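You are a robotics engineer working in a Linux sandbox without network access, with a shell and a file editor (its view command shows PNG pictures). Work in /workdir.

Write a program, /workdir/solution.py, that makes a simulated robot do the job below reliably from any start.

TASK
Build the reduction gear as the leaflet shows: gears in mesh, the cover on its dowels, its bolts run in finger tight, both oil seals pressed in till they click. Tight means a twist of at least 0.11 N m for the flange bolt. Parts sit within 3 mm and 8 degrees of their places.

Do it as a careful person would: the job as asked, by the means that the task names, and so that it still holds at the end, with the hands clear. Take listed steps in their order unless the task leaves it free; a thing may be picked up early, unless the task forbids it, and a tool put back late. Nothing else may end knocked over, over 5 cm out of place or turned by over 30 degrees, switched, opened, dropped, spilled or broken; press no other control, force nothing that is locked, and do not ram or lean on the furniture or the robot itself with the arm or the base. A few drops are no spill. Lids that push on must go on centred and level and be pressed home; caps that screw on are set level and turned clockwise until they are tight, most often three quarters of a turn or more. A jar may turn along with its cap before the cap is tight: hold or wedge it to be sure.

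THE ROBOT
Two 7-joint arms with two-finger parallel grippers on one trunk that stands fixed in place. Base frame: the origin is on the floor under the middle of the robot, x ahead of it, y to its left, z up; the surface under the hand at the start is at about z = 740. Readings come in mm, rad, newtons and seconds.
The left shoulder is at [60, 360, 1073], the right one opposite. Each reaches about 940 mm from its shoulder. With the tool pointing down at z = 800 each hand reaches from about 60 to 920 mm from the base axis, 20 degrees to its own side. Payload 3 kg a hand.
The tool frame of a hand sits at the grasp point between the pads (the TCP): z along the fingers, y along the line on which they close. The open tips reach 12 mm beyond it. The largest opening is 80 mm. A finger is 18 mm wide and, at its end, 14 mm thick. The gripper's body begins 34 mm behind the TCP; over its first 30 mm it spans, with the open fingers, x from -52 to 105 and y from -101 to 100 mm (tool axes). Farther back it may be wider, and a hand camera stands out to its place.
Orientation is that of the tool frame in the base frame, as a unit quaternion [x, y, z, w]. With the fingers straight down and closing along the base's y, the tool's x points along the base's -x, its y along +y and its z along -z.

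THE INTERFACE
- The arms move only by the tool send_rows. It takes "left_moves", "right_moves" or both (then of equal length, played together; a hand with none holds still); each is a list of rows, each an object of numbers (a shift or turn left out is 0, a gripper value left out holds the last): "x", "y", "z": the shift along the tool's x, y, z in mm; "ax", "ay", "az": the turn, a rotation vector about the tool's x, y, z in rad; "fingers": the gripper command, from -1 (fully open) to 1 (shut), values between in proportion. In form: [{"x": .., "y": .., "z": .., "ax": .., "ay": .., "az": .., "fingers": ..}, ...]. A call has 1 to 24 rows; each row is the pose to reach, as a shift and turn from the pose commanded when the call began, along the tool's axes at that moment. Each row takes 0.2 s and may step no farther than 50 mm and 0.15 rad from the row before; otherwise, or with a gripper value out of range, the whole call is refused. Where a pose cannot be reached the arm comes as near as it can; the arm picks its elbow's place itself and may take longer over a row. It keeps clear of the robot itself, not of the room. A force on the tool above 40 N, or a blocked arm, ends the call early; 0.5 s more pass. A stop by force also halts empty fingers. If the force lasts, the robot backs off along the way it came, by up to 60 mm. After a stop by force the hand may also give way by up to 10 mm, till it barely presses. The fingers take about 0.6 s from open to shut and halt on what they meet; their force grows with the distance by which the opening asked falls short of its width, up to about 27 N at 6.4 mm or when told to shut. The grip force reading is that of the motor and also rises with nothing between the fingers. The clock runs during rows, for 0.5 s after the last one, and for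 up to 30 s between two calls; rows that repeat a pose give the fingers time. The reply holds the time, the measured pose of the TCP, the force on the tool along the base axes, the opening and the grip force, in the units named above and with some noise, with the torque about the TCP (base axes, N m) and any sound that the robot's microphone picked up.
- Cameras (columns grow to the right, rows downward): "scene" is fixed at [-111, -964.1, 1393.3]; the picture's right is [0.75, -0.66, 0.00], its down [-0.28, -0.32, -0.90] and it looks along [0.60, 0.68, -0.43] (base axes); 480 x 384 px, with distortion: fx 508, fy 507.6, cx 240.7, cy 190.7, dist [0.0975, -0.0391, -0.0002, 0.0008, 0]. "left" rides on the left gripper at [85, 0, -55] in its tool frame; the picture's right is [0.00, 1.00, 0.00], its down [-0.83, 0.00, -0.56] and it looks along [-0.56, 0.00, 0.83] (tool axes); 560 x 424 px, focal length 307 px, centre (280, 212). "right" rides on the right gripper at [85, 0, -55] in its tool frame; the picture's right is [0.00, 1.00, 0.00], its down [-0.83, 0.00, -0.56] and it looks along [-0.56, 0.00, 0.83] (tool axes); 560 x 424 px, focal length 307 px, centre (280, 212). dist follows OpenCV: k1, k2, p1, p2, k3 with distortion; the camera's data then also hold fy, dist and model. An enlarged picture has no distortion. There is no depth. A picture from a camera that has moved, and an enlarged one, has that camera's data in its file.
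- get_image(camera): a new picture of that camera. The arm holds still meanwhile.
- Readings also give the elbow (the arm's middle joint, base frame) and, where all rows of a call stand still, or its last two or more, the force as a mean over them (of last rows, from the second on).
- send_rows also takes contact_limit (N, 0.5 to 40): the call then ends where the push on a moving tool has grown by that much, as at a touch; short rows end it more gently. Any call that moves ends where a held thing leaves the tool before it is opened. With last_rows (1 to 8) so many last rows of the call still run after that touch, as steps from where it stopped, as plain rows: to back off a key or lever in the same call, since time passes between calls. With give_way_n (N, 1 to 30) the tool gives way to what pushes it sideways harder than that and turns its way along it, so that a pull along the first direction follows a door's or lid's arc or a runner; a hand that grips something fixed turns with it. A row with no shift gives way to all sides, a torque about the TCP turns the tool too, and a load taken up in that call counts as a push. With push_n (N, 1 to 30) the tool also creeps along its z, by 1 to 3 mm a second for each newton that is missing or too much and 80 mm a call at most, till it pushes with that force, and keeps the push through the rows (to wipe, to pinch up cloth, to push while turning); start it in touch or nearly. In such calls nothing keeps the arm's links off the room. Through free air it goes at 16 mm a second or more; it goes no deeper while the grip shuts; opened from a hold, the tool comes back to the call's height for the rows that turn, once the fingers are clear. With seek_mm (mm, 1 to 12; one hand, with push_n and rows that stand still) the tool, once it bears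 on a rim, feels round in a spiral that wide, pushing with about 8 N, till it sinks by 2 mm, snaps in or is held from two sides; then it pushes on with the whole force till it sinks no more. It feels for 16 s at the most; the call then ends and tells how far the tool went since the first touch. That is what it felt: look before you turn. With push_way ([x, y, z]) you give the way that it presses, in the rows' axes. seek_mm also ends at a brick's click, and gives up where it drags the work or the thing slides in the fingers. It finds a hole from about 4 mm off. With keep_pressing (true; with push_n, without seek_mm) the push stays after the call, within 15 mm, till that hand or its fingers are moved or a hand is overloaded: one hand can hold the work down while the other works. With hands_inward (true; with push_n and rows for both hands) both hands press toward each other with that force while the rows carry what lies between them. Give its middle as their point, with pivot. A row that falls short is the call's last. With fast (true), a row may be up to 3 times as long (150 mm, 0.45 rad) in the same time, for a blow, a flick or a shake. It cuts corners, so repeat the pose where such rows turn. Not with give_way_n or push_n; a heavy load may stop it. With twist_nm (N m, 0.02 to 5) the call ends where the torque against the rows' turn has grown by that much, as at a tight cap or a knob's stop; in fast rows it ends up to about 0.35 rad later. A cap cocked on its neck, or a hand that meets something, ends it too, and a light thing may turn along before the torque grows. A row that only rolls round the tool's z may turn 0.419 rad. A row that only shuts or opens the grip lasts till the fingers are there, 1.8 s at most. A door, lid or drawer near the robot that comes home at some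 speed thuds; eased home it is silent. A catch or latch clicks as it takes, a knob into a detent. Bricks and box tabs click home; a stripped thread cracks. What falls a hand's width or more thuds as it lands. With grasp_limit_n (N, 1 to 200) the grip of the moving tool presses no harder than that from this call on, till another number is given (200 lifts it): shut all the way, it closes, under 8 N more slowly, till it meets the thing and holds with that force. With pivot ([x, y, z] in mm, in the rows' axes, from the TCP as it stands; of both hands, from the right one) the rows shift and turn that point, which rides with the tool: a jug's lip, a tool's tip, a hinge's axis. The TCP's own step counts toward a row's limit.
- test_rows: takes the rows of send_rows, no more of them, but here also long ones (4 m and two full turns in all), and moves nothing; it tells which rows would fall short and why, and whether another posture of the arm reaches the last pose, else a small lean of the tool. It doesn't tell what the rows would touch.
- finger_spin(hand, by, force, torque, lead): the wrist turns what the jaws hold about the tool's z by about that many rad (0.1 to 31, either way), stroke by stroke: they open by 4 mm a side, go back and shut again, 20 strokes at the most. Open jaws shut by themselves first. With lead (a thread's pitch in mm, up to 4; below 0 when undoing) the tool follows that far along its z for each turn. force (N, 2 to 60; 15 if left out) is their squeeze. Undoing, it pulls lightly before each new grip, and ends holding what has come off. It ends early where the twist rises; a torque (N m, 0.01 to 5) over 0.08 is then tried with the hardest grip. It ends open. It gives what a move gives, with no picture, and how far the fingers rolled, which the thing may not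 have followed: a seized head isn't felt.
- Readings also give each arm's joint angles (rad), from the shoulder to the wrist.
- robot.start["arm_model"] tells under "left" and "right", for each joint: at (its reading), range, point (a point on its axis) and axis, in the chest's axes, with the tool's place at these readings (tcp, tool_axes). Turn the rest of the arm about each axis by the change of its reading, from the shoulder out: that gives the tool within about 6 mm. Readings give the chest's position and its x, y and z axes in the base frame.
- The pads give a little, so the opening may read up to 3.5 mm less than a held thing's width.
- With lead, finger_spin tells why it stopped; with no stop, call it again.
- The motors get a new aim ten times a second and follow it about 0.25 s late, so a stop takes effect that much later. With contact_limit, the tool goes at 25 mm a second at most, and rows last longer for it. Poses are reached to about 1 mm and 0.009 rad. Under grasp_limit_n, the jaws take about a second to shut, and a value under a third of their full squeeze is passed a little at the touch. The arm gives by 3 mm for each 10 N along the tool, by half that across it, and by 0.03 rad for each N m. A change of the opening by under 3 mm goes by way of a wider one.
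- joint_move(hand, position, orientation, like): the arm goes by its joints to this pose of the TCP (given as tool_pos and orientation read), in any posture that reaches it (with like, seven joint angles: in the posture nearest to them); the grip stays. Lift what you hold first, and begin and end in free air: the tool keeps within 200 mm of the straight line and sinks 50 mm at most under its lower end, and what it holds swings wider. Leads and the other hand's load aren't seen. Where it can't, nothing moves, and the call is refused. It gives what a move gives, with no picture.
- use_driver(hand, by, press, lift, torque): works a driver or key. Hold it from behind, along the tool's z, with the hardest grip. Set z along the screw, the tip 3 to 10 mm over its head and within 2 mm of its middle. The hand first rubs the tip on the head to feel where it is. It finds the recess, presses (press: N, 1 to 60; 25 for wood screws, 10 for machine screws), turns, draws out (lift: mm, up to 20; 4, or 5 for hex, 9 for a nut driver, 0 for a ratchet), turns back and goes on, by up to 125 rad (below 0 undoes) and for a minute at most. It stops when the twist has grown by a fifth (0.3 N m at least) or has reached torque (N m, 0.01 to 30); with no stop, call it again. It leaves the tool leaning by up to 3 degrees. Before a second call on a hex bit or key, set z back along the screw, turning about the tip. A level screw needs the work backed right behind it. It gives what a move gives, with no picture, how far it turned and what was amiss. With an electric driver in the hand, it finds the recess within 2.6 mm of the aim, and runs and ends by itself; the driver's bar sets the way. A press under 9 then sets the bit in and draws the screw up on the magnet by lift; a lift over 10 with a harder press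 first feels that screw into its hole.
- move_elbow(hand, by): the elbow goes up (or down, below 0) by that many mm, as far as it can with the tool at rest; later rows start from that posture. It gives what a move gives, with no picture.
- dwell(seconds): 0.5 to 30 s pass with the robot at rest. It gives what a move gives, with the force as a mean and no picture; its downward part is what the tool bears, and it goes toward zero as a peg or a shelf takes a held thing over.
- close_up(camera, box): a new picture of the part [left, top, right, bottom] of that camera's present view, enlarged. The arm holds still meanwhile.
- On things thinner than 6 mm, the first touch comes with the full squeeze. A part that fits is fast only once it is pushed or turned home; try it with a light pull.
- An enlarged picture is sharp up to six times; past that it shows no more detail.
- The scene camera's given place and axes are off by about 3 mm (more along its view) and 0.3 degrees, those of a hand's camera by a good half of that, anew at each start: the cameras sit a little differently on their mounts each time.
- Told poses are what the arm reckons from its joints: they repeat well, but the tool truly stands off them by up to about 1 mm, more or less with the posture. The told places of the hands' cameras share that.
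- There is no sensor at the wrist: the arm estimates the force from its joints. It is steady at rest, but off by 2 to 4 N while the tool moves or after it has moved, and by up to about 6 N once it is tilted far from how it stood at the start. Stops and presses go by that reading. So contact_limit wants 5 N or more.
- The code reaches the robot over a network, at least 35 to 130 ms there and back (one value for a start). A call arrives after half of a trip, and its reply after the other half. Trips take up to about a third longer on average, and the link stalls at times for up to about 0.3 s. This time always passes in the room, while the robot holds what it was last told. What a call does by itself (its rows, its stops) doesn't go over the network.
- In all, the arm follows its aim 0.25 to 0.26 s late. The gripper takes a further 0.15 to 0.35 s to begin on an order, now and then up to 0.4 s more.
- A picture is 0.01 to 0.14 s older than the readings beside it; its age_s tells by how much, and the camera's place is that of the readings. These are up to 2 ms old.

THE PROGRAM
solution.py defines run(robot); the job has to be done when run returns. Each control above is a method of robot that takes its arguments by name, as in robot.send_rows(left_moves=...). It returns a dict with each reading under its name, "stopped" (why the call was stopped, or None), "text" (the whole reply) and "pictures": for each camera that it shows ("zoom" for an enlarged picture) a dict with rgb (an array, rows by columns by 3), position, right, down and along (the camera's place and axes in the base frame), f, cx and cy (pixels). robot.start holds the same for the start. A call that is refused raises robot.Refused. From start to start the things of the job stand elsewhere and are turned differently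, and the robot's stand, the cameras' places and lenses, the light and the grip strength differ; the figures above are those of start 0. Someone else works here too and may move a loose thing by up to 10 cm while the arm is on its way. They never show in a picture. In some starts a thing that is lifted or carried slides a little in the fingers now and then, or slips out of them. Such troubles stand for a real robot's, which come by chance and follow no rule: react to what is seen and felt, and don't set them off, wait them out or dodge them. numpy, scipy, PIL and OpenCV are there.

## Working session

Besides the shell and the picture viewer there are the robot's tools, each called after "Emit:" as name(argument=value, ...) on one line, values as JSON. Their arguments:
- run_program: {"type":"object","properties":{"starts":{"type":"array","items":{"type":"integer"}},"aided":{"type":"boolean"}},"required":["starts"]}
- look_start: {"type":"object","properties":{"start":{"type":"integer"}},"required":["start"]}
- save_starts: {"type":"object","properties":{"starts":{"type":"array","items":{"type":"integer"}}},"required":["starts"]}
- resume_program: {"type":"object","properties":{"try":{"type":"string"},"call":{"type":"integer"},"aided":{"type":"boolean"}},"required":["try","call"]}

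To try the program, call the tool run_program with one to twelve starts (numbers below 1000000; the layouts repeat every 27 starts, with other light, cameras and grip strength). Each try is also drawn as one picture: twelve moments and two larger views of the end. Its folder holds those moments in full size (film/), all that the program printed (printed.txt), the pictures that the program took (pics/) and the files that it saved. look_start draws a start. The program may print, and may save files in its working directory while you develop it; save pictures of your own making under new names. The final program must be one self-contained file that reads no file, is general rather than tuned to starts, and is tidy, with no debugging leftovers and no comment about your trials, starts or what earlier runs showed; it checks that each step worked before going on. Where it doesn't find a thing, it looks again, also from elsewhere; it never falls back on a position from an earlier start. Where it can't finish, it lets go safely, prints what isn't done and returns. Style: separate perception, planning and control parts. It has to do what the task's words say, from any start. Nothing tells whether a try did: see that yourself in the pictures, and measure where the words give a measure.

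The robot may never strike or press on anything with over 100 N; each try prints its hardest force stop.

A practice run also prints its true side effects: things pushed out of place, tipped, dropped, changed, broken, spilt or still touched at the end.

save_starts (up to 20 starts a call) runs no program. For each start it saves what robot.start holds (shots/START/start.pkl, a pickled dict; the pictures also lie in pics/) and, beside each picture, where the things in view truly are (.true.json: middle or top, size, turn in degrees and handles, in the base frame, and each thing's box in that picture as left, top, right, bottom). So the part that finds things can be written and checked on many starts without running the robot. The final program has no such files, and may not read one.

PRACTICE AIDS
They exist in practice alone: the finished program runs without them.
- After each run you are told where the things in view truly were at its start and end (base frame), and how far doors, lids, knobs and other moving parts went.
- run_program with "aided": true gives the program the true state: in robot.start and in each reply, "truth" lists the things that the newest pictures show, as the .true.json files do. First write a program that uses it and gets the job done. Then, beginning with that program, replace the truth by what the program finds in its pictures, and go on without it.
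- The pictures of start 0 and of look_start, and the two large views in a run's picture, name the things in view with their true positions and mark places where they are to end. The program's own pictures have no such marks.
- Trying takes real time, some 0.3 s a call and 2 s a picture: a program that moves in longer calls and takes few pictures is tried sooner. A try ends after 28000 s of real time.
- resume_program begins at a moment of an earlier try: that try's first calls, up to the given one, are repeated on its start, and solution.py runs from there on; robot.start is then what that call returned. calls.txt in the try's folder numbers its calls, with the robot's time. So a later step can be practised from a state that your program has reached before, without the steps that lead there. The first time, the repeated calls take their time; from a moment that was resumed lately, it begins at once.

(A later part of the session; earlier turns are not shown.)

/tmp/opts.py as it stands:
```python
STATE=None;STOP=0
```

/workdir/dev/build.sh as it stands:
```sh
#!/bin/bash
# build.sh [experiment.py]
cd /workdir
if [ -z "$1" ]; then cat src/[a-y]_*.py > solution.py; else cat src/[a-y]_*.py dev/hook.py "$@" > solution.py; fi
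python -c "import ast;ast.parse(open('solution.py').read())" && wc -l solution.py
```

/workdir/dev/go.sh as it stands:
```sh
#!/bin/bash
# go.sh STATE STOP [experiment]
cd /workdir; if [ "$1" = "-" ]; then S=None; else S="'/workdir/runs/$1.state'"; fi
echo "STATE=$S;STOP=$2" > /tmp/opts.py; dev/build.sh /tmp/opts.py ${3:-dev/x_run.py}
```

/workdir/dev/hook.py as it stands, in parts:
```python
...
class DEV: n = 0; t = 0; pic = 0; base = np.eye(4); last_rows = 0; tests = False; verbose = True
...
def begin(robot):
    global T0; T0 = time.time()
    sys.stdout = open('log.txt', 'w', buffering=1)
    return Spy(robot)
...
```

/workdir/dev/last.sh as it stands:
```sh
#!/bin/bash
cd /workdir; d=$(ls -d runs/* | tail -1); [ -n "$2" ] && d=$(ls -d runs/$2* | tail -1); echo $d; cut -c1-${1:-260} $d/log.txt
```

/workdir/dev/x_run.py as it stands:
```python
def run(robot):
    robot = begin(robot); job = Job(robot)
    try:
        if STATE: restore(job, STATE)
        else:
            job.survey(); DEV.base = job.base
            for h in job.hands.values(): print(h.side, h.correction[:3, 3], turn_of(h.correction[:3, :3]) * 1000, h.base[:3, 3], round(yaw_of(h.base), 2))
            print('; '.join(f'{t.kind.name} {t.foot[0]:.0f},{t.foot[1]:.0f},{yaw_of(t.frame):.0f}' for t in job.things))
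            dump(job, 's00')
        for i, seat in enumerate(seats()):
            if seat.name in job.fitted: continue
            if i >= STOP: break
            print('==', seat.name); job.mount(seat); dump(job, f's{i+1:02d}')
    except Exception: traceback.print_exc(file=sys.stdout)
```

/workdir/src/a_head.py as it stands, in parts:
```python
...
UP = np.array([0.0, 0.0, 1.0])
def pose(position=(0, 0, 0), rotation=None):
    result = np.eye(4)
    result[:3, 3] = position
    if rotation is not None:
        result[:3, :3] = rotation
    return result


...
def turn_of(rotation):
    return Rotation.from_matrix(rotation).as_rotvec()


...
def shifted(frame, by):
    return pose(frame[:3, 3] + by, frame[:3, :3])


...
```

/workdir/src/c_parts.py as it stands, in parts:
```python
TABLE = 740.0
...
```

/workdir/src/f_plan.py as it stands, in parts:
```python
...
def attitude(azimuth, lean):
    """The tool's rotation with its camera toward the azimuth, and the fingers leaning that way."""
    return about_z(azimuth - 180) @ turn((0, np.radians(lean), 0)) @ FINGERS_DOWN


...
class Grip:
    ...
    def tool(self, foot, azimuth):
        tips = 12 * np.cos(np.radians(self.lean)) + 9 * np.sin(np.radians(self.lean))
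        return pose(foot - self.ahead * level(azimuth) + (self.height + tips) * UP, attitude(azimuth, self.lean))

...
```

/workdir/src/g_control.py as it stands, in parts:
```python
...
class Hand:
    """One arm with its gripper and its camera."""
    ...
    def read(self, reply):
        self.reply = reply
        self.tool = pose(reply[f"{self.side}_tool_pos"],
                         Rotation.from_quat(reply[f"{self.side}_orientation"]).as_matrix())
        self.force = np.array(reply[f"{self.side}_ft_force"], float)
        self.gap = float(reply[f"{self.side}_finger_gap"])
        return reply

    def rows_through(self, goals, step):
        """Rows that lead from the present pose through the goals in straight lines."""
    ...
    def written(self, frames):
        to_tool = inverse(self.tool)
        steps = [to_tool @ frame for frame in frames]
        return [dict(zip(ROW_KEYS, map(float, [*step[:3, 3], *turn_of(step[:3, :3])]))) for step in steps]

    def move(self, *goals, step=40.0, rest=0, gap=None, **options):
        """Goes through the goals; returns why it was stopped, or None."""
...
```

Emit:
run_program(starts=[0])

```text
start 0: the program ran to its end; ended at 40 s after 38 calls; force stops 0; side effects: none; picture: runs/013_start0/film.png
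truly, at the start (base frame, mm): shaft bearing middle [620.0, 62.0, 745.0], turned -61.0 degrees; shaft bearing middle [682.0, 181.0, 745.0], turned -107.0 degrees; shaft bearing middle [765.0, 180.0, 745.0], turned -81.0 degrees; shaft bearing middle [700.0, 246.0, 745.0], turned -123.0 degrees; shaft bearing middle [587.0, 311.0, 745.0], turned -123.0 degrees; shaft bearing middle [625.0, 213.0, 745.0], turned -109.0 degrees; long pinion shaft middle [826.0, 296.0, 788.0], turned -86.0 degrees; short pinion shaft middle [835.0, 173.0, 771.0], turned -86.0 degrees; output shaft middle [830.0, 235.0, 788.0], turned -86.0 degrees; large gear middle [680.0, 426.0, 747.0], turned -55.0 degrees; large gear middle [858.0, 432.0, 747.0], turned -112.0 degrees; spacer sleeve middle [868.0, -373.0, 747.0], turned -71.0 degrees; gear cover middle [828.0, -247.0, 776.0], turned -88.0 degrees; dowel pin middle [683.0, -183.0, 758.0], turned -85.0 degrees; dowel pin middle [687.0, -226.0, 758.0], turned -85.0 degrees; flange bolt middle [729.0, -294.0, 779.0], turned -119.0 degrees
truly, at the end (base frame, mm): shaft bearing middle [620.0, 62.0, 745.0], turned -61.0 degrees; shaft bearing middle [682.0, 181.0, 745.0], turned -107.0 degrees; shaft bearing middle [765.0, 180.0, 745.0], turned -81.0 degrees; shaft bearing middle [700.0, 246.0, 745.0], turned -123.0 degrees; shaft bearing middle [587.0, 311.0, 745.0], turned -123.0 degrees; shaft bearing middle [625.0, 213.0, 745.0], turned -109.0 degrees; long pinion shaft middle [826.0, 296.0, 788.0], turned -86.0 degrees; short pinion shaft middle [835.0, 173.0, 771.0], turned -86.0 degrees; output shaft middle [830.0, 235.0, 788.0], turned -86.0 degrees; large gear middle [680.0, 426.0, 747.0], turned -55.0 degrees; spacer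 sleeve middle [868.0, -373.0, 747.0], turned -71.0 degrees; gear cover middle [828.0, -247.0, 776.0], turned -88.0 degrees; dowel pin middle [683.0, -183.0, 758.0], turned -85.0 degrees; dowel pin middle [687.0, -226.0, 758.0], turned -85.0 degrees; flange bolt middle [729.0, -294.0, 779.0], turned -119.0 degrees; flange bolt middle [706.0, -336.0, 779.0], turned -119.0 degrees
```

```bash
cd /workdir; dev/last.sh 420
```

```text
runs/013_start0
move  [ 0.   0.3 -0.1] [-1.7  0.2  1.3]
 zero [-0.1 -0.1  0.2] [-0.03  0.08  0.02] [-1.3  0.7  0.7]
 zero [-0.1 -0.1  0.2] [-0.03  0.08  0.02] [-1.4  0.5  0.5]
 zero [-0.1 -0.1  0.1] [-0.03  0.08  0.02] [-1.5  0.5  0.4]
 gap  [-0.1 -0.1  0.1] [-1.5  0.5  0.3]
 goto [-0.1 -0.1  0.1] [-0.03  0.08  0.02] [-1.6  0.6  0.3]
 goto [-0.1  0.   0.1] [-0.03  0.08  0.02] [-1.6  0.6  0.3]
 goto [-0.1 -0.1  0.1] [-0.03  0.08  0.02] [-1.5  0.6  0.3]
 gap  [-0.1  0.   0.1] [-1.4  0.5  0.3]
move  [ 0.2 -0.2 -0.6] [-0.4  0.2  0.6]
 zero [ 0.3 -0.1 -0.3] [ 0.02 -0.41 -0.08] [-0.3  0.2 -0.1]
 zero [ 0.3 -0.1 -0.3] [ 0.02 -0.41 -0.08] [-0.5  0.1 -0.1]
 zero [ 0.3 -0.1 -0.3] [ 0.15 -0.32 -0.07] [-0.4  0.1 -0.2]
 gap  [ 0.3 -0.1 -0.3] [-0.2  0.1  0. ]
 goto [ 0.4  0.1 -0.3] [-0.41 -0.1  -0.03] [-0.5 -0.1  0.1]
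 goto [0.  0.3 0.7] [ 0.43 -0.02 -0.05] [-0.9 -0.3 -0.9]
 goto [-0.2 -1.  -0.3] [0.01 0.3  0.02] [-0.6  0.9 -0.7]
 gap  [-0.2 -1.  -0.3] [-0.6  0.8 -0.5]
    [19 send_rows t=24.3] None right hand out of reach, approached as far as the arm can: row 9 (row 9: the arm would meet the other arm; short by 7.0 mm and 0.017 rad)
move  [  21.6 -119.3   -3.5] [-0.9 -1.1  0.6]
 zero [  21.4 -119.2   -3.7] [ -0.34  -0.07 -13.23] [-0.9 -1.1  1. ]
 zero [  21.4 -119.2   -3.8] [ -0.34  -0.07 -13.23] [-0.8 -1.   1. ]
 zero [  21.4 -119.2   -3.7] [ -0.34  -0.07 -13.23] [-0.8 -0.9  1.2]
 gap  [  21.4 -119.2   -3.7] [-0.9 -0.9  1. ]
    [24 send_rows t=28.9] None right hand out of reach, approached as far as the arm can: row 1 (row 1: the arm would meet the other arm; short by 30.0 mm and 0.052 rad)
 goto [  21.4 -119.2   -3.7] [ -0.34  -0.07 -13.23] [-0.7 -1.   1. ]
    [25 send_rows t=29.7] None right hand out of reach, approached as far as the arm can: row 1 (row 1: the arm would meet the other arm; short by 30.0 mm and 0.052 rad)
 goto [  21.4 -119.2   -3.7] [ -0.34  -0.07 -13.23] [-0.8 -1.   0.8]
    [26 send_rows t=30.5] None right hand out of reach, approached as far as the arm can: row 1 (row 1: the arm would meet the other arm; short by 30.0 mm and 0.052 rad)
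 goto [  21.4 -119.2   -3.7] [ -0.34  -0.07 -13.23] [-0.7 -1.   0.9]
 gap  [  21.4 -119.2   -3.7] [-0.5 -0.9  1. ]
    [28 send_rows t=32.6] None right hand out of reach, approached as far as the arm can: row 1 (row 1: the arm would meet the other arm; short by 31.0 mm and 0.052 rad)
move  [  21.4 -119.2   26.3] [-0.5 -0.9  1. ]
 zero [  21.4 -119.2   26.3] [ -0.34  -0.07 -13.23] [-0.6 -0.9  0.9]
 zero [  21.4 -119.2   26.3] [ -0.34  -0.07 -13.23] [-0.6 -0.8  1. ]
 zero [  21.4 -119.2   26.3] [ -0.34  -0.07 -13.23] [-0.6 -1.   0.8]
 gap  [  21.4 -119.2   26.3] [-0.4 -1.   0.9]
    [33 send_rows t=37.1] None right hand out of reach, approached as far as the arm can: row 1 (row 1: the arm would meet the other arm; short by 31.0 mm and 0.052 rad)
 goto [  21.4 -119.2   26.3] [ -0.34  -0.07 -13.23] [-0.5 -0.9  1. ]
    [34 send_rows t=38.0] None right hand out of reach, approached as far as the arm can: row 1 (row 1: the arm would meet the other arm; short by 31.0 mm and 0.052 rad)
 goto [  21.4 -119.2   26.3] [ -0.34  -0.07 -13.23] [-0.6 -0.9  1. ]
    [35 send_rows t=38.8] None right hand out of reach, approached as far as the arm can: row 1 (row 1: the arm would meet the other arm; short by 31.0 mm and 0.052 rad)
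 goto [  21.4 -119.2   26.3] [ -0.34  -0.07 -13.23] [-0.7 -0.9  1. ]
 gap  [  21.4 -119.2   26.3] [-0.7 -0.9  1.2]
    [37 test_rows t=40.0] None right hand would fall short: row 1 (row 1: the arm would meet the other arm; short by 57.0 mm and 0.838 rad; no clear posture reaches the last pose from here)
{'stopped': None, 'text': 'right hand would fall short: row 1 (row 1: the arm would meet the other arm; short by 57.0 mm and 0.838 rad; no clear posture reaches the last pose from here)', 'pictures': {}}
    [38 test_rows t=40.0] None right hand would fall short: row 1 (row 1: the arm would meet the other arm; short by 109.0 mm and 0.192 rad; no clear posture reaches the last pose from here)
{'stopped': None, 'text': 'right hand would fall short: row 1 (row 1: the arm would meet the other arm; short by 109.0 mm and 0.192 rad; no clear posture reaches the last pose from here)', 'pictures': {}}
```

```bash
cd /workdir; cat > dev/x_lag.py <<'E'
def run(robot):
    robot = begin(robot); DEV.tests = True; DEV.verbose = False
    l = Hand(robot, 'left'); l.move(pose((500, 390, 970), attitude(20, 12)))
    h = Hand(robot, 'right')
    cmd = h.tool.copy()
    def go(goal, rest=1, n=1, tag='', **k):
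        nonlocal cmd
        m = h.tool; h.tool = cmd
        rows = h.written(h.rows_through([goal], 40 if n == 1 else np.linalg.norm(goal[:3,3]-cmd[:3,3]) / n + 1e-6) + [goal] * rest)
        h.read(robot.send_rows(right_moves=rows, **k)); cmd = goal
        print(tag, h.tool[:3, 3] - goal[:3, 3], np.degrees(turn_of(h.tool[:3,:3] @ goal[:3,:3].T)), h.force, DEV.t)
    g = pose((760, -10, 880), attitude(15, 15))
    go(g, tag='big'); go(g, tag='same'); go(g, 5, tag='same')
    for d in [(0.5,0,0),(0.5,0,0),(0.5,0,0),(-0.5,0,0),(-0.5,0,0),(0,0.5,0),(0,0.5,0),(0,-0.5,0),(0,-1,0),(0,0,-2),(0,0,-5),(0,0,-20),(0,0,20),(0,0,-20),(0,0,-4),(0,0,-4),(2,0,0),(0,2,0),(0,0,-4)]:
        g = shifted(g, d); go(g, tag=str(d))
    for d in [(0,0,20),(0,0,-20),(0,0,20),(0,0,-20)]:
        g = shifted(g, d); go(g, n=8, tag='slow' + str(d))
    for d in [(0,0,20),(0,0,-20),(0,0,-5)]:
        g = shifted(g, d); go(g, tag='guard' + str(d), contact_limit=6)
    for k in range(5):
        g = shifted(g, (15 * (-1) ** k, 25, 10)); go(g, tag='hop')
        go(shifted(g, (0, 0, -15)), tag=' down')
E
dev/go.sh - 0 dev/x_lag.py
```

```text
1451 solution.py
```

Emit:
run_program(starts=[0])

```text
start 0: the program ran to its end; ended at 57 s after 40 calls; force stops 0; side effects: none; picture: runs/014_start0/film.png
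truly, at the start (base frame, mm): shaft bearing middle [620.0, 62.0, 745.0], turned -61.0 degrees; shaft bearing middle [682.0, 181.0, 745.0], turned -107.0 degrees; shaft bearing middle [765.0, 180.0, 745.0], turned -81.0 degrees; shaft bearing middle [700.0, 246.0, 745.0], turned -123.0 degrees; shaft bearing middle [587.0, 311.0, 745.0], turned -123.0 degrees; shaft bearing middle [625.0, 213.0, 745.0], turned -109.0 degrees; long pinion shaft middle [826.0, 296.0, 788.0], turned -86.0 degrees; short pinion shaft middle [835.0, 173.0, 771.0], turned -86.0 degrees; output shaft middle [830.0, 235.0, 788.0], turned -86.0 degrees; large gear middle [680.0, 426.0, 747.0], turned -55.0 degrees; large gear middle [858.0, 432.0, 747.0], turned -112.0 degrees; spacer sleeve middle [868.0, -373.0, 747.0], turned -71.0 degrees; gear cover middle [828.0, -247.0, 776.0], turned -88.0 degrees; dowel pin middle [683.0, -183.0, 758.0], turned -85.0 degrees; dowel pin middle [687.0, -226.0, 758.0], turned -85.0 degrees; flange bolt middle [729.0, -294.0, 779.0], turned -119.0 degrees
truly, at the end (base frame, mm): shaft bearing middle [620.0, 62.0, 745.0], turned -61.0 degrees; shaft bearing middle [682.0, 181.0, 745.0], turned -107.0 degrees; shaft bearing middle [765.0, 180.0, 745.0], turned -81.0 degrees; shaft bearing middle [700.0, 246.0, 745.0], turned -123.0 degrees; shaft bearing middle [587.0, 311.0, 745.0], turned -123.0 degrees; shaft bearing middle [625.0, 213.0, 745.0], turned -109.0 degrees; long pinion shaft middle [826.0, 296.0, 788.0], turned -86.0 degrees; short pinion shaft middle [835.0, 173.0, 771.0], turned -86.0 degrees; output shaft middle [830.0, 235.0, 788.0], turned -86.0 degrees; large gear middle [680.0, 426.0, 747.0], turned -55.0 degrees; large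 gear middle [858.0, 432.0, 747.0], turned -112.0 degrees; spacer sleeve middle [868.0, -373.0, 747.0], turned -71.0 degrees; gear cover middle [828.0, -247.0, 776.0], turned -88.0 degrees; dowel pin middle [683.0, -183.0, 758.0], turned -85.0 degrees; dowel pin middle [687.0, -226.0, 758.0], turned -85.0 degrees; flange bolt middle [729.0, -294.0, 779.0], turned -119.0 degrees
```

```bash
cd /workdir; dev/last.sh 420
```

```text
runs/014_start0
    [2 send_rows t=10.5] None right hand out of reach, approached as far as the arm can: row 19 (row 19: joint 7 at its end (1 is at the shoulder); short by 10.0 mm and 0.105 rad)
big [-25.2 -46.4  25. ] [-4.44 -0.5  33.98] [-0.3  2.4 -0.2] 10.5
same [-25.  -45.   24.9] [-4.44 -0.5  33.98] [-0.3  1.6  0. ] 12.3
same [-25.  -45.   24.9] [-4.44 -0.5  33.98] [-0.2  1.6 -0.1] 14.1
(0.5, 0, 0) [-25.4 -45.   24.8] [-4.44 -0.5  33.98] [ 0.2  1.5 -0.3] 15.1
(0.5, 0, 0) [-25.6 -44.4  25. ] [-4.44 -0.5  33.98] [-0.4  0.9 -0.3] 16.1
(0.5, 0, 0) [-26.  -44.4  24.9] [-4.44 -0.5  33.98] [0.3 0.7 0.1] 17.2
(-0.5, 0, 0) [-25.5 -44.5  25. ] [-4.44 -0.5  33.98] [0.6 0.6 0.1] 18.2
(-0.5, 0, 0) [-25.7 -45.2  24.8] [-4.46 -0.51 34.13] [ 0.2  1.1 -0.3] 19.2
(0, 0.5, 0) [-25.7 -45.7  24.7] [-4.44 -0.5  33.98] [ 0.2  1.3 -0.4] 20.2
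(0, 0.5, 0) [-25.5 -44.7  24.7] [-4.44 -0.5  33.98] [0.2 0.6 0.1] 21.3
(0, -0.5, 0) [-25.7 -44.9  24.7] [-4.44 -0.5  33.98] [ 0.   0.5 -0.1] 22.3
(0, -1, 0) [-24.8 -45.   24.9] [-4.44 -0.5  33.98] [-0.4  0.7 -0.3] 23.3
(0, 0, -2) [-24.6 -44.8  24.8] [-4.44 -0.5  33.98] [-0.5  0.3  0.9] 24.4
(0, 0, -5) [-24.6 -44.9  24.5] [-4.44 -0.5  33.98] [-0.7  0.5  1.6] 25.4
(0, 0, -20) [-23.9 -47.3  24.9] [-4.44 -0.5  33.98] [-0.3  0.3  1.6] 26.4
(0, 0, 20) [-24.8 -45.7  25.4] [-4.44 -0.5  33.98] [ 0.   0.2 -0.8] 27.4
(0, 0, -20) [-24.3 -47.   25.1] [-4.46 -0.51 34.13] [-0.6  0.8 -1. ] 28.5
(0, 0, -4) [-24.1 -47.1  25.4] [-4.44 -0.5  33.98] [-0.4  0.6 -1.3] 29.5
(0, 0, -4) [-24.1 -47.2  25.1] [-4.44 -0.5  33.98] [-0.1  0.5 -0.4] 30.5
(2, 0, 0) [-24.  -46.4  24.6] [-4.44 -0.5  33.98] [ 0.1  0.1 -1. ] 31.6
(0, 2, 0) [-25.6 -47.   24.8] [-4.44 -0.5  33.98] [ 0.9 -0.3 -1.3] 32.6
(0, 0, -4) [-25.5 -46.9  24.4] [-4.44 -0.5  33.98] [0.2 0.  0. ] 33.6
slow(0, 0, 20) [-25.4 -45.6  24.4] [-4.44 -0.5  33.98] [ 0.8 -0.8 -2.2] 36.0
slow(0, 0, -20) [-25.  -46.2  24.7] [-4.44 -0.5  33.98] [-0.5  0.2  1.9] 38.4
slow(0, 0, 20) [-26.1 -45.7  25.2] [-4.44 -0.5  33.98] [ 0.5  0.2 -0.7] 40.9
slow(0, 0, -20) [-24.6 -46.6  25.1] [-4.44 -0.5  33.98] [-0.1  0.5  0.3] 43.3
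guard(0, 0, 20) [-25.6 -46.1  25. ] [-4.44 -0.5  33.98] [-0.4  0.  -2.1] 44.9
guard(0, 0, -20) [-24.9 -46.8  25.2] [-4.44 -0.5  33.98] [-1.   0.3  0.1] 46.6
guard(0, 0, -5) [-24.2 -47.   24.7] [-4.44 -0.5  33.98] [-0.3  1.3  0.5] 47.6
    [31 send_rows t=48.5] None right hand out of reach, approached as far as the arm can: row 1 (row 1: joint 7 at its end (1 is at the shoulder); short by 23.0 mm and 0.0 rad)
hop [-40.5 -65.   17.1] [-4.62 -0.55 34.47] [ 0.   0.5 -1.3] 48.5
 down [-40.1 -66.9  17. ] [-4.52 -0.42 34.49] [-0.7  1.  -0.1] 49.5
hop [-52.4 -77.3  15. ] [-4.62 -0.55 34.47] [-0.9 -0.5  0.1] 50.6
 down [-51.6 -78.2  15. ] [-4.62 -0.55 34.47] [-1.8  0.2  0.1] 51.6
    [35 send_rows t=52.4] None right hand out of reach, approached as far as the arm can: row 1 (row 1: joint 7 at its end (1 is at the shoulder); short by 34.0 mm and 0.0 rad)
hop [-67.7 -99.7  -7.2] [-4.5  -0.54 34.49] [-1.6 -0.4 -1.2] 52.4
 down [ -66.5 -100.5   -6.3] [-4.62 -0.55 34.47] [-1.3 -0.3 -0.2] 53.5
    [37 send_rows t=54.5] None right hand out of reach, approached as far as the arm can: row 1 (row 1: joint 7 at its end (1 is at the shoulder); short by 4.0 mm and 0.0 rad)
hop [ -76.5 -112.9  -11.2] [-4.36 -0.75 34.49] [-0.4  1.2 -1.3] 54.5
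 down [ -76.3 -114.2  -10.9] [-4.36 -0.75 34.49] [-0.9  0.7 -0.6] 55.5
    [39 send_rows t=56.3] None right hand out of reach, approached as far as the arm can: row 1 (row 1: joint 7 at its end (1 is at the shoulder); short by 33.0 mm and 0.0 rad)
hop [ -91.7 -135.1  -32.7] [-4.36 -0.75 34.49] [-0.7 -0.2 -1.1] 56.3
 down [ -90.9 -136.6  -32.5] [-4.37 -0.64 34.49] [-0.8  0.4  0.8] 57.3
```

```bash
cd /workdir; cat > dev/x_lag.py <<'E'
def run(robot):
    robot = begin(robot); DEV.verbose = False
    l = Hand(robot, 'left'); h = Hand(robot, 'right')
    for x in (l, h): x.move(pose((540, 330 * x.sign, TABLE + 270), attitude(90 * x.sign, 10)))
    l.move(pose((500, 390, 970), attitude(20, 12)))
    h.move(pose((700, -100, 930), attitude(0, 15)))
    rng = np.random.default_rng(1)
    def err(goal): return np.r_[h.tool[:3, 3] - goal[:3, 3], np.degrees(turn_of(h.tool[:3,:3] @ goal[:3,:3].T))]
    for name, stages, k in (('A', (25, 12, 6, 2, -3), {}), ('B', (25, 2, -3), {}), ('C', (25, 12, 6, 2, -3), dict(contact_limit=6)), ('D', (25, 18, 12, 7, 2, -3), dict(step=2))):
        E = []
        for i in range(6):
            g = pose((760 + rng.uniform(-20, 20), rng.uniform(-60, 30), 860), attitude(rng.uniform(-20, 30), 18))
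            h.move(shifted(g, (20, -30, 50)))
            e = []
            for j, z in enumerate(stages):
                goal = shifted(g, z * UP); h.move(goal, rest=1, **(k if j else {})); e.append(err(goal))
            E.append(e)
        E = np.array(E)
        print(name, 'lateral rms', np.sqrt((E[..., :2] ** 2).sum(-1).mean(0)), 'max', np.linalg.norm(E[..., :2], axis=-1).max(0), 'z', np.abs(E[..., 2]).max(0), 'rot', np.linalg.norm(E[..., 3:], axis=-1).max(0), DEV.t)
E
dev/go.sh - 0 dev/x_lag.py
```

```text
1448 solution.py
```

Emit:
run_program(starts=[0])

```text
start 0: the program ran to its end; ended at 187 s after 142 calls; force stops 0; side effects: none; picture: runs/015_start0/film.png
truly, at the start (base frame, mm): shaft bearing middle [620.0, 62.0, 745.0], turned -61.0 degrees; shaft bearing middle [682.0, 181.0, 745.0], turned -107.0 degrees; shaft bearing middle [765.0, 180.0, 745.0], turned -81.0 degrees; shaft bearing middle [700.0, 246.0, 745.0], turned -123.0 degrees; shaft bearing middle [587.0, 311.0, 745.0], turned -123.0 degrees; shaft bearing middle [625.0, 213.0, 745.0], turned -109.0 degrees; long pinion shaft middle [826.0, 296.0, 788.0], turned -86.0 degrees; short pinion shaft middle [835.0, 173.0, 771.0], turned -86.0 degrees; output shaft middle [830.0, 235.0, 788.0], turned -86.0 degrees; large gear middle [680.0, 426.0, 747.0], turned -55.0 degrees; large gear middle [858.0, 432.0, 747.0], turned -112.0 degrees; spacer sleeve middle [868.0, -373.0, 747.0], turned -71.0 degrees; gear cover middle [828.0, -247.0, 776.0], turned -88.0 degrees; dowel pin middle [683.0, -183.0, 758.0], turned -85.0 degrees; dowel pin middle [687.0, -226.0, 758.0], turned -85.0 degrees; flange bolt middle [729.0, -294.0, 779.0], turned -119.0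 degrees
truly, at the end (base frame, mm): shaft bearing middle [620.0, 62.0, 745.0], turned -61.0 degrees; shaft bearing middle [682.0, 181.0, 745.0], turned -107.0 degrees; shaft bearing middle [765.0, 180.0, 745.0], turned -81.0 degrees; shaft bearing middle [700.0, 246.0, 745.0], turned -123.0 degrees; shaft bearing middle [587.0, 311.0, 745.0], turned -123.0 degrees; shaft bearing middle [625.0, 213.0, 745.0], turned -109.0 degrees; long pinion shaft middle [826.0, 296.0, 788.0], turned -86.0 degrees; short pinion shaft middle [835.0, 173.0, 771.0], turned -86.0 degrees; output shaft middle [830.0, 235.0, 788.0], turned -86.0 degrees; large gear middle [680.0, 426.0, 747.0], turned -55.0 degrees; large gear middle [858.0, 432.0, 747.0], turned -112.0 degrees; spacer sleeve middle [868.0, -373.0, 747.0], turned -71.0 degrees; gear cover middle [828.0, -247.0, 776.0], turned -88.0 degrees; dowel pin middle [683.0, -183.0, 758.0], turned -85.0 degrees; dowel pin middle [687.0, -226.0, 758.0], turned -85.0 degrees; flange bolt middle [729.0, -294.0, 779.0], turned -119.0 degrees
```

```bash
cd /workdir; dev/last.sh 420
```

```text
runs/015_start0
A lateral rms [0.67 0.53 0.33 0.51 0.65] max [0.87 0.94 0.51 0.69 1.08] z [0.9 0.9 1.  0.7 0.3] rot [0.46 0.47 0.62 0.45 0.38] 53.0
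B lateral rms [0.78 0.53 0.56] max [1.16 0.99 1.13] z [1.8 1.4 0.8] rot [0.4  0.43 0.55] 82.2
C lateral rms [0.78 0.62 0.54 0.65 0.45] max [1.11 0.84 0.97 0.99 0.74] z [0.9 0.6 0.7 0.6 0.6] rot [0.53 0.44 0.48 0.56 0.51] 126.1
D lateral rms [0.76 0.47 0.5  0.47 0.49 0.39] max [1.62 0.67 0.86 0.87 0.74 0.57] z [1.1 0.7 0.4 0.7 0.5 0.7] rot [0.38 0.51 0.35 0.53 0.51 0.51] 186.7
```

```bash
cd /workdir; cat > dev/x_lag.py <<'E'
def run(robot):
    robot = begin(robot); DEV.verbose = False
    l = Hand(robot, 'left'); h = Hand(robot, 'right')
    cmd = h.tool.copy()
    def go(goal, rest=1, step=40, **k):
        nonlocal cmd
        h.tool = cmd
        rows = h.written(h.rows_through([goal], step) + [goal] * rest)
        h.read(robot.send_rows(right_moves=rows, **k)); cmd = goal
    l.move(pose((540, 330, TABLE + 270), attitude(90, 10)))
    l.move(pose((500, 390, 970), attitude(20, 12)))
    go(pose((540, -330, TABLE + 270), attitude(-90, 10)))
    go(pose((700, -100, 930), attitude(0, 15)))
    rng = np.random.default_rng(1)
    def err(goal): return np.r_[h.tool[:3, 3] - goal[:3, 3], np.degrees(turn_of(h.tool[:3,:3] @ goal[:3,:3].T))]
    for name, stages, gain, k in (('E', (25, 12, 6, 2, -3), 0, {}), ('F', (25, 12, 6, 2, -3), 1, {}), ('G', (25, 12, 6, 2, -3), .6, dict(step=3))):
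        E = []
        for i in range(6):
            g = pose((760 + rng.uniform(-20, 20), rng.uniform(-60, 30), 860), attitude(rng.uniform(-20, 30), 18))
            go(shifted(g, (20, -30, 50)))
            e = []; off = np.zeros(3)
            for j, z in enumerate(stages):
                goal = shifted(g, z * UP); go(shifted(goal, off), **(k if j else {})); e.append(err(goal))
                if j: off -= gain * e[-1][:3]
            E.append(e)
            if i < 2: print(np.array(e))
        E = np.array(E)
        print(name, 'lateral rms', np.sqrt((E[..., :2] ** 2).sum(-1).mean(0)), 'max', np.linalg.norm(E[..., :2], axis=-1).max(0), 'z', np.abs(E[..., 2]).max(0), 'rot', np.linalg.norm(E[..., 3:], axis=-1).max(0), DEV.t)
E
dev/go.sh - 0 dev/x_lag.py
```

```text
1457 solution.py
```

Emit:
run_program(starts=[0])

```text
start 0: the program ran to its end; ended at 143 s after 112 calls; force stops 0; side effects: none; picture: runs/016_start0/film.png
truly, at the start (base frame, mm): shaft bearing middle [620.0, 62.0, 745.0], turned -61.0 degrees; shaft bearing middle [682.0, 181.0, 745.0], turned -107.0 degrees; shaft bearing middle [765.0, 180.0, 745.0], turned -81.0 degrees; shaft bearing middle [700.0, 246.0, 745.0], turned -123.0 degrees; shaft bearing middle [587.0, 311.0, 745.0], turned -123.0 degrees; shaft bearing middle [625.0, 213.0, 745.0], turned -109.0 degrees; long pinion shaft middle [826.0, 296.0, 788.0], turned -86.0 degrees; short pinion shaft middle [835.0, 173.0, 771.0], turned -86.0 degrees; output shaft middle [830.0, 235.0, 788.0], turned -86.0 degrees; large gear middle [680.0, 426.0, 747.0], turned -55.0 degrees; large gear middle [858.0, 432.0, 747.0], turned -112.0 degrees; spacer sleeve middle [868.0, -373.0, 747.0], turned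 -71.0 degrees; gear cover middle [828.0, -247.0, 776.0], turned -88.0 degrees; dowel pin middle [683.0, -183.0, 758.0], turned -85.0 degrees; dowel pin middle [687.0, -226.0, 758.0], turned -85.0 degrees; flange bolt middle [729.0, -294.0, 779.0], turned -119.0 degrees
truly, at the end (base frame, mm): shaft bearing middle [620.0, 62.0, 745.0], turned -61.0 degrees; shaft bearing middle [682.0, 181.0, 745.0], turned -107.0 degrees; shaft bearing middle [765.0, 180.0, 745.0], turned -81.0 degrees; shaft bearing middle [700.0, 246.0, 745.0], turned -123.0 degrees; shaft bearing middle [587.0, 311.0, 745.0], turned -123.0 degrees; shaft bearing middle [625.0, 213.0, 745.0], turned -109.0 degrees; long pinion shaft middle [826.0, 296.0, 788.0], turned -86.0 degrees; short pinion shaft middle [835.0, 173.0, 771.0], turned -86.0 degrees; output shaft middle [830.0, 235.0, 788.0], turned -86.0 degrees; large gear middle [680.0, 426.0, 747.0], turned -55.0 degrees; large gear middle [858.0, 432.0, 747.0], turned -112.0 degrees; spacer sleeve middle [868.0, -373.0, 747.0], turned -71.0 degrees; gear cover middle [828.0, -247.0, 776.0], turned -88.0 degrees; dowel pin middle [683.0, -183.0, 758.0], turned -85.0 degrees; dowel pin middle [687.0, -226.0, 758.0], turned -85.0 degrees; flange bolt middle [729.0, -294.0, 779.0], turned -119.0 degrees
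```

```bash
cd /workdir; dev/last.sh 420
```

```text
runs/016_start0
[[ 0.13 -0.14 -0.1  -0.06 -0.07 -0.13]
 [ 0.23 -0.64 -0.2  -0.06 -0.07 -0.13]
 [ 0.33 -0.44  0.1  -0.06 -0.07 -0.13]
 [ 0.33 -0.14 -0.1  -0.06 -0.07 -0.13]
 [ 0.33 -0.14 -0.6  -0.06 -0.07 -0.13]]
[[-0.05 -0.66 -0.3   0.03 -0.06  0.11]
 [-0.55 -0.36 -0.4   0.05 -0.06  0.  ]
 [-0.15 -0.76  0.1   0.05 -0.06  0.  ]
 [-0.35 -0.76 -0.1   0.05 -0.06  0.  ]
 [ 0.05 -0.66 -0.5   0.05 -0.06  0.  ]]
E lateral rms [0.48 0.68 0.63 0.62 0.69] max [0.69 0.9  0.78 0.84 0.97] z [0.6 0.8 0.6 0.7 0.6] rot [0.33 0.33 0.33 0.33 0.33] 53.3
[[ 0.96 -0.21 -1.   -0.06 -0.17 -0.06]
 [ 0.86 -0.31 -0.9  -0.04 -0.17 -0.17]
 [-0.64 -0.31 -0.2  -0.04 -0.17 -0.17]
 [-0.14  0.09  0.3   0.05 -0.04 -0.15]
 [-0.04  0.39  0.4  -0.04 -0.17 -0.17]]
[[ 0.88 -0.77 -0.8   0.21 -0.02  0.08]
 [ 0.98 -0.57  0.1   0.21 -0.02  0.08]
 [-0.02  0.03 -0.6   0.18  0.09  0.08]
 [ 0.18 -0.17 -0.4   0.21 -0.02  0.08]
 [-0.72  0.43  0.1   0.21 -0.02  0.08]]
F lateral rms [0.81 0.93 0.44 0.51 0.55] max [1.17 1.23 0.71 0.84 0.84] z [1.1 1.2 0.7 0.7 0.4] rot [0.33 0.27 0.27 0.27 0.27] 93.7
[[ 0.42 -1.07 -0.8   0.01 -0.08 -0.06]
 [ 0.92 -0.77 -0.8   0.12 -0.07 -0.05]
 [ 0.02 -0.07 -0.3   0.12 -0.07 -0.05]
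 [ 0.02 -0.17 -0.1   0.12 -0.07 -0.05]
 [ 0.02 -0.17 -0.2   0.12 -0.07 -0.05]]
[[ 0.11 -0.72 -1.5   0.02  0.06  0.02]
 [ 0.41 -0.52 -1.1   0.02  0.06  0.02]
 [ 0.71 -0.92 -0.2   0.02  0.06  0.02]
 [-0.49  0.18  0.5   0.02  0.06  0.02]
 [ 0.21  0.48 -0.1   0.02  0.06  0.02]]
G lateral rms [0.89 0.91 0.55 0.42 0.46] max [1.3  1.2  1.16 0.81 0.82] z [1.5 1.3 0.8 0.5 0.6] rot [0.26 0.26 0.26 0.26 0.26] 142.5
```

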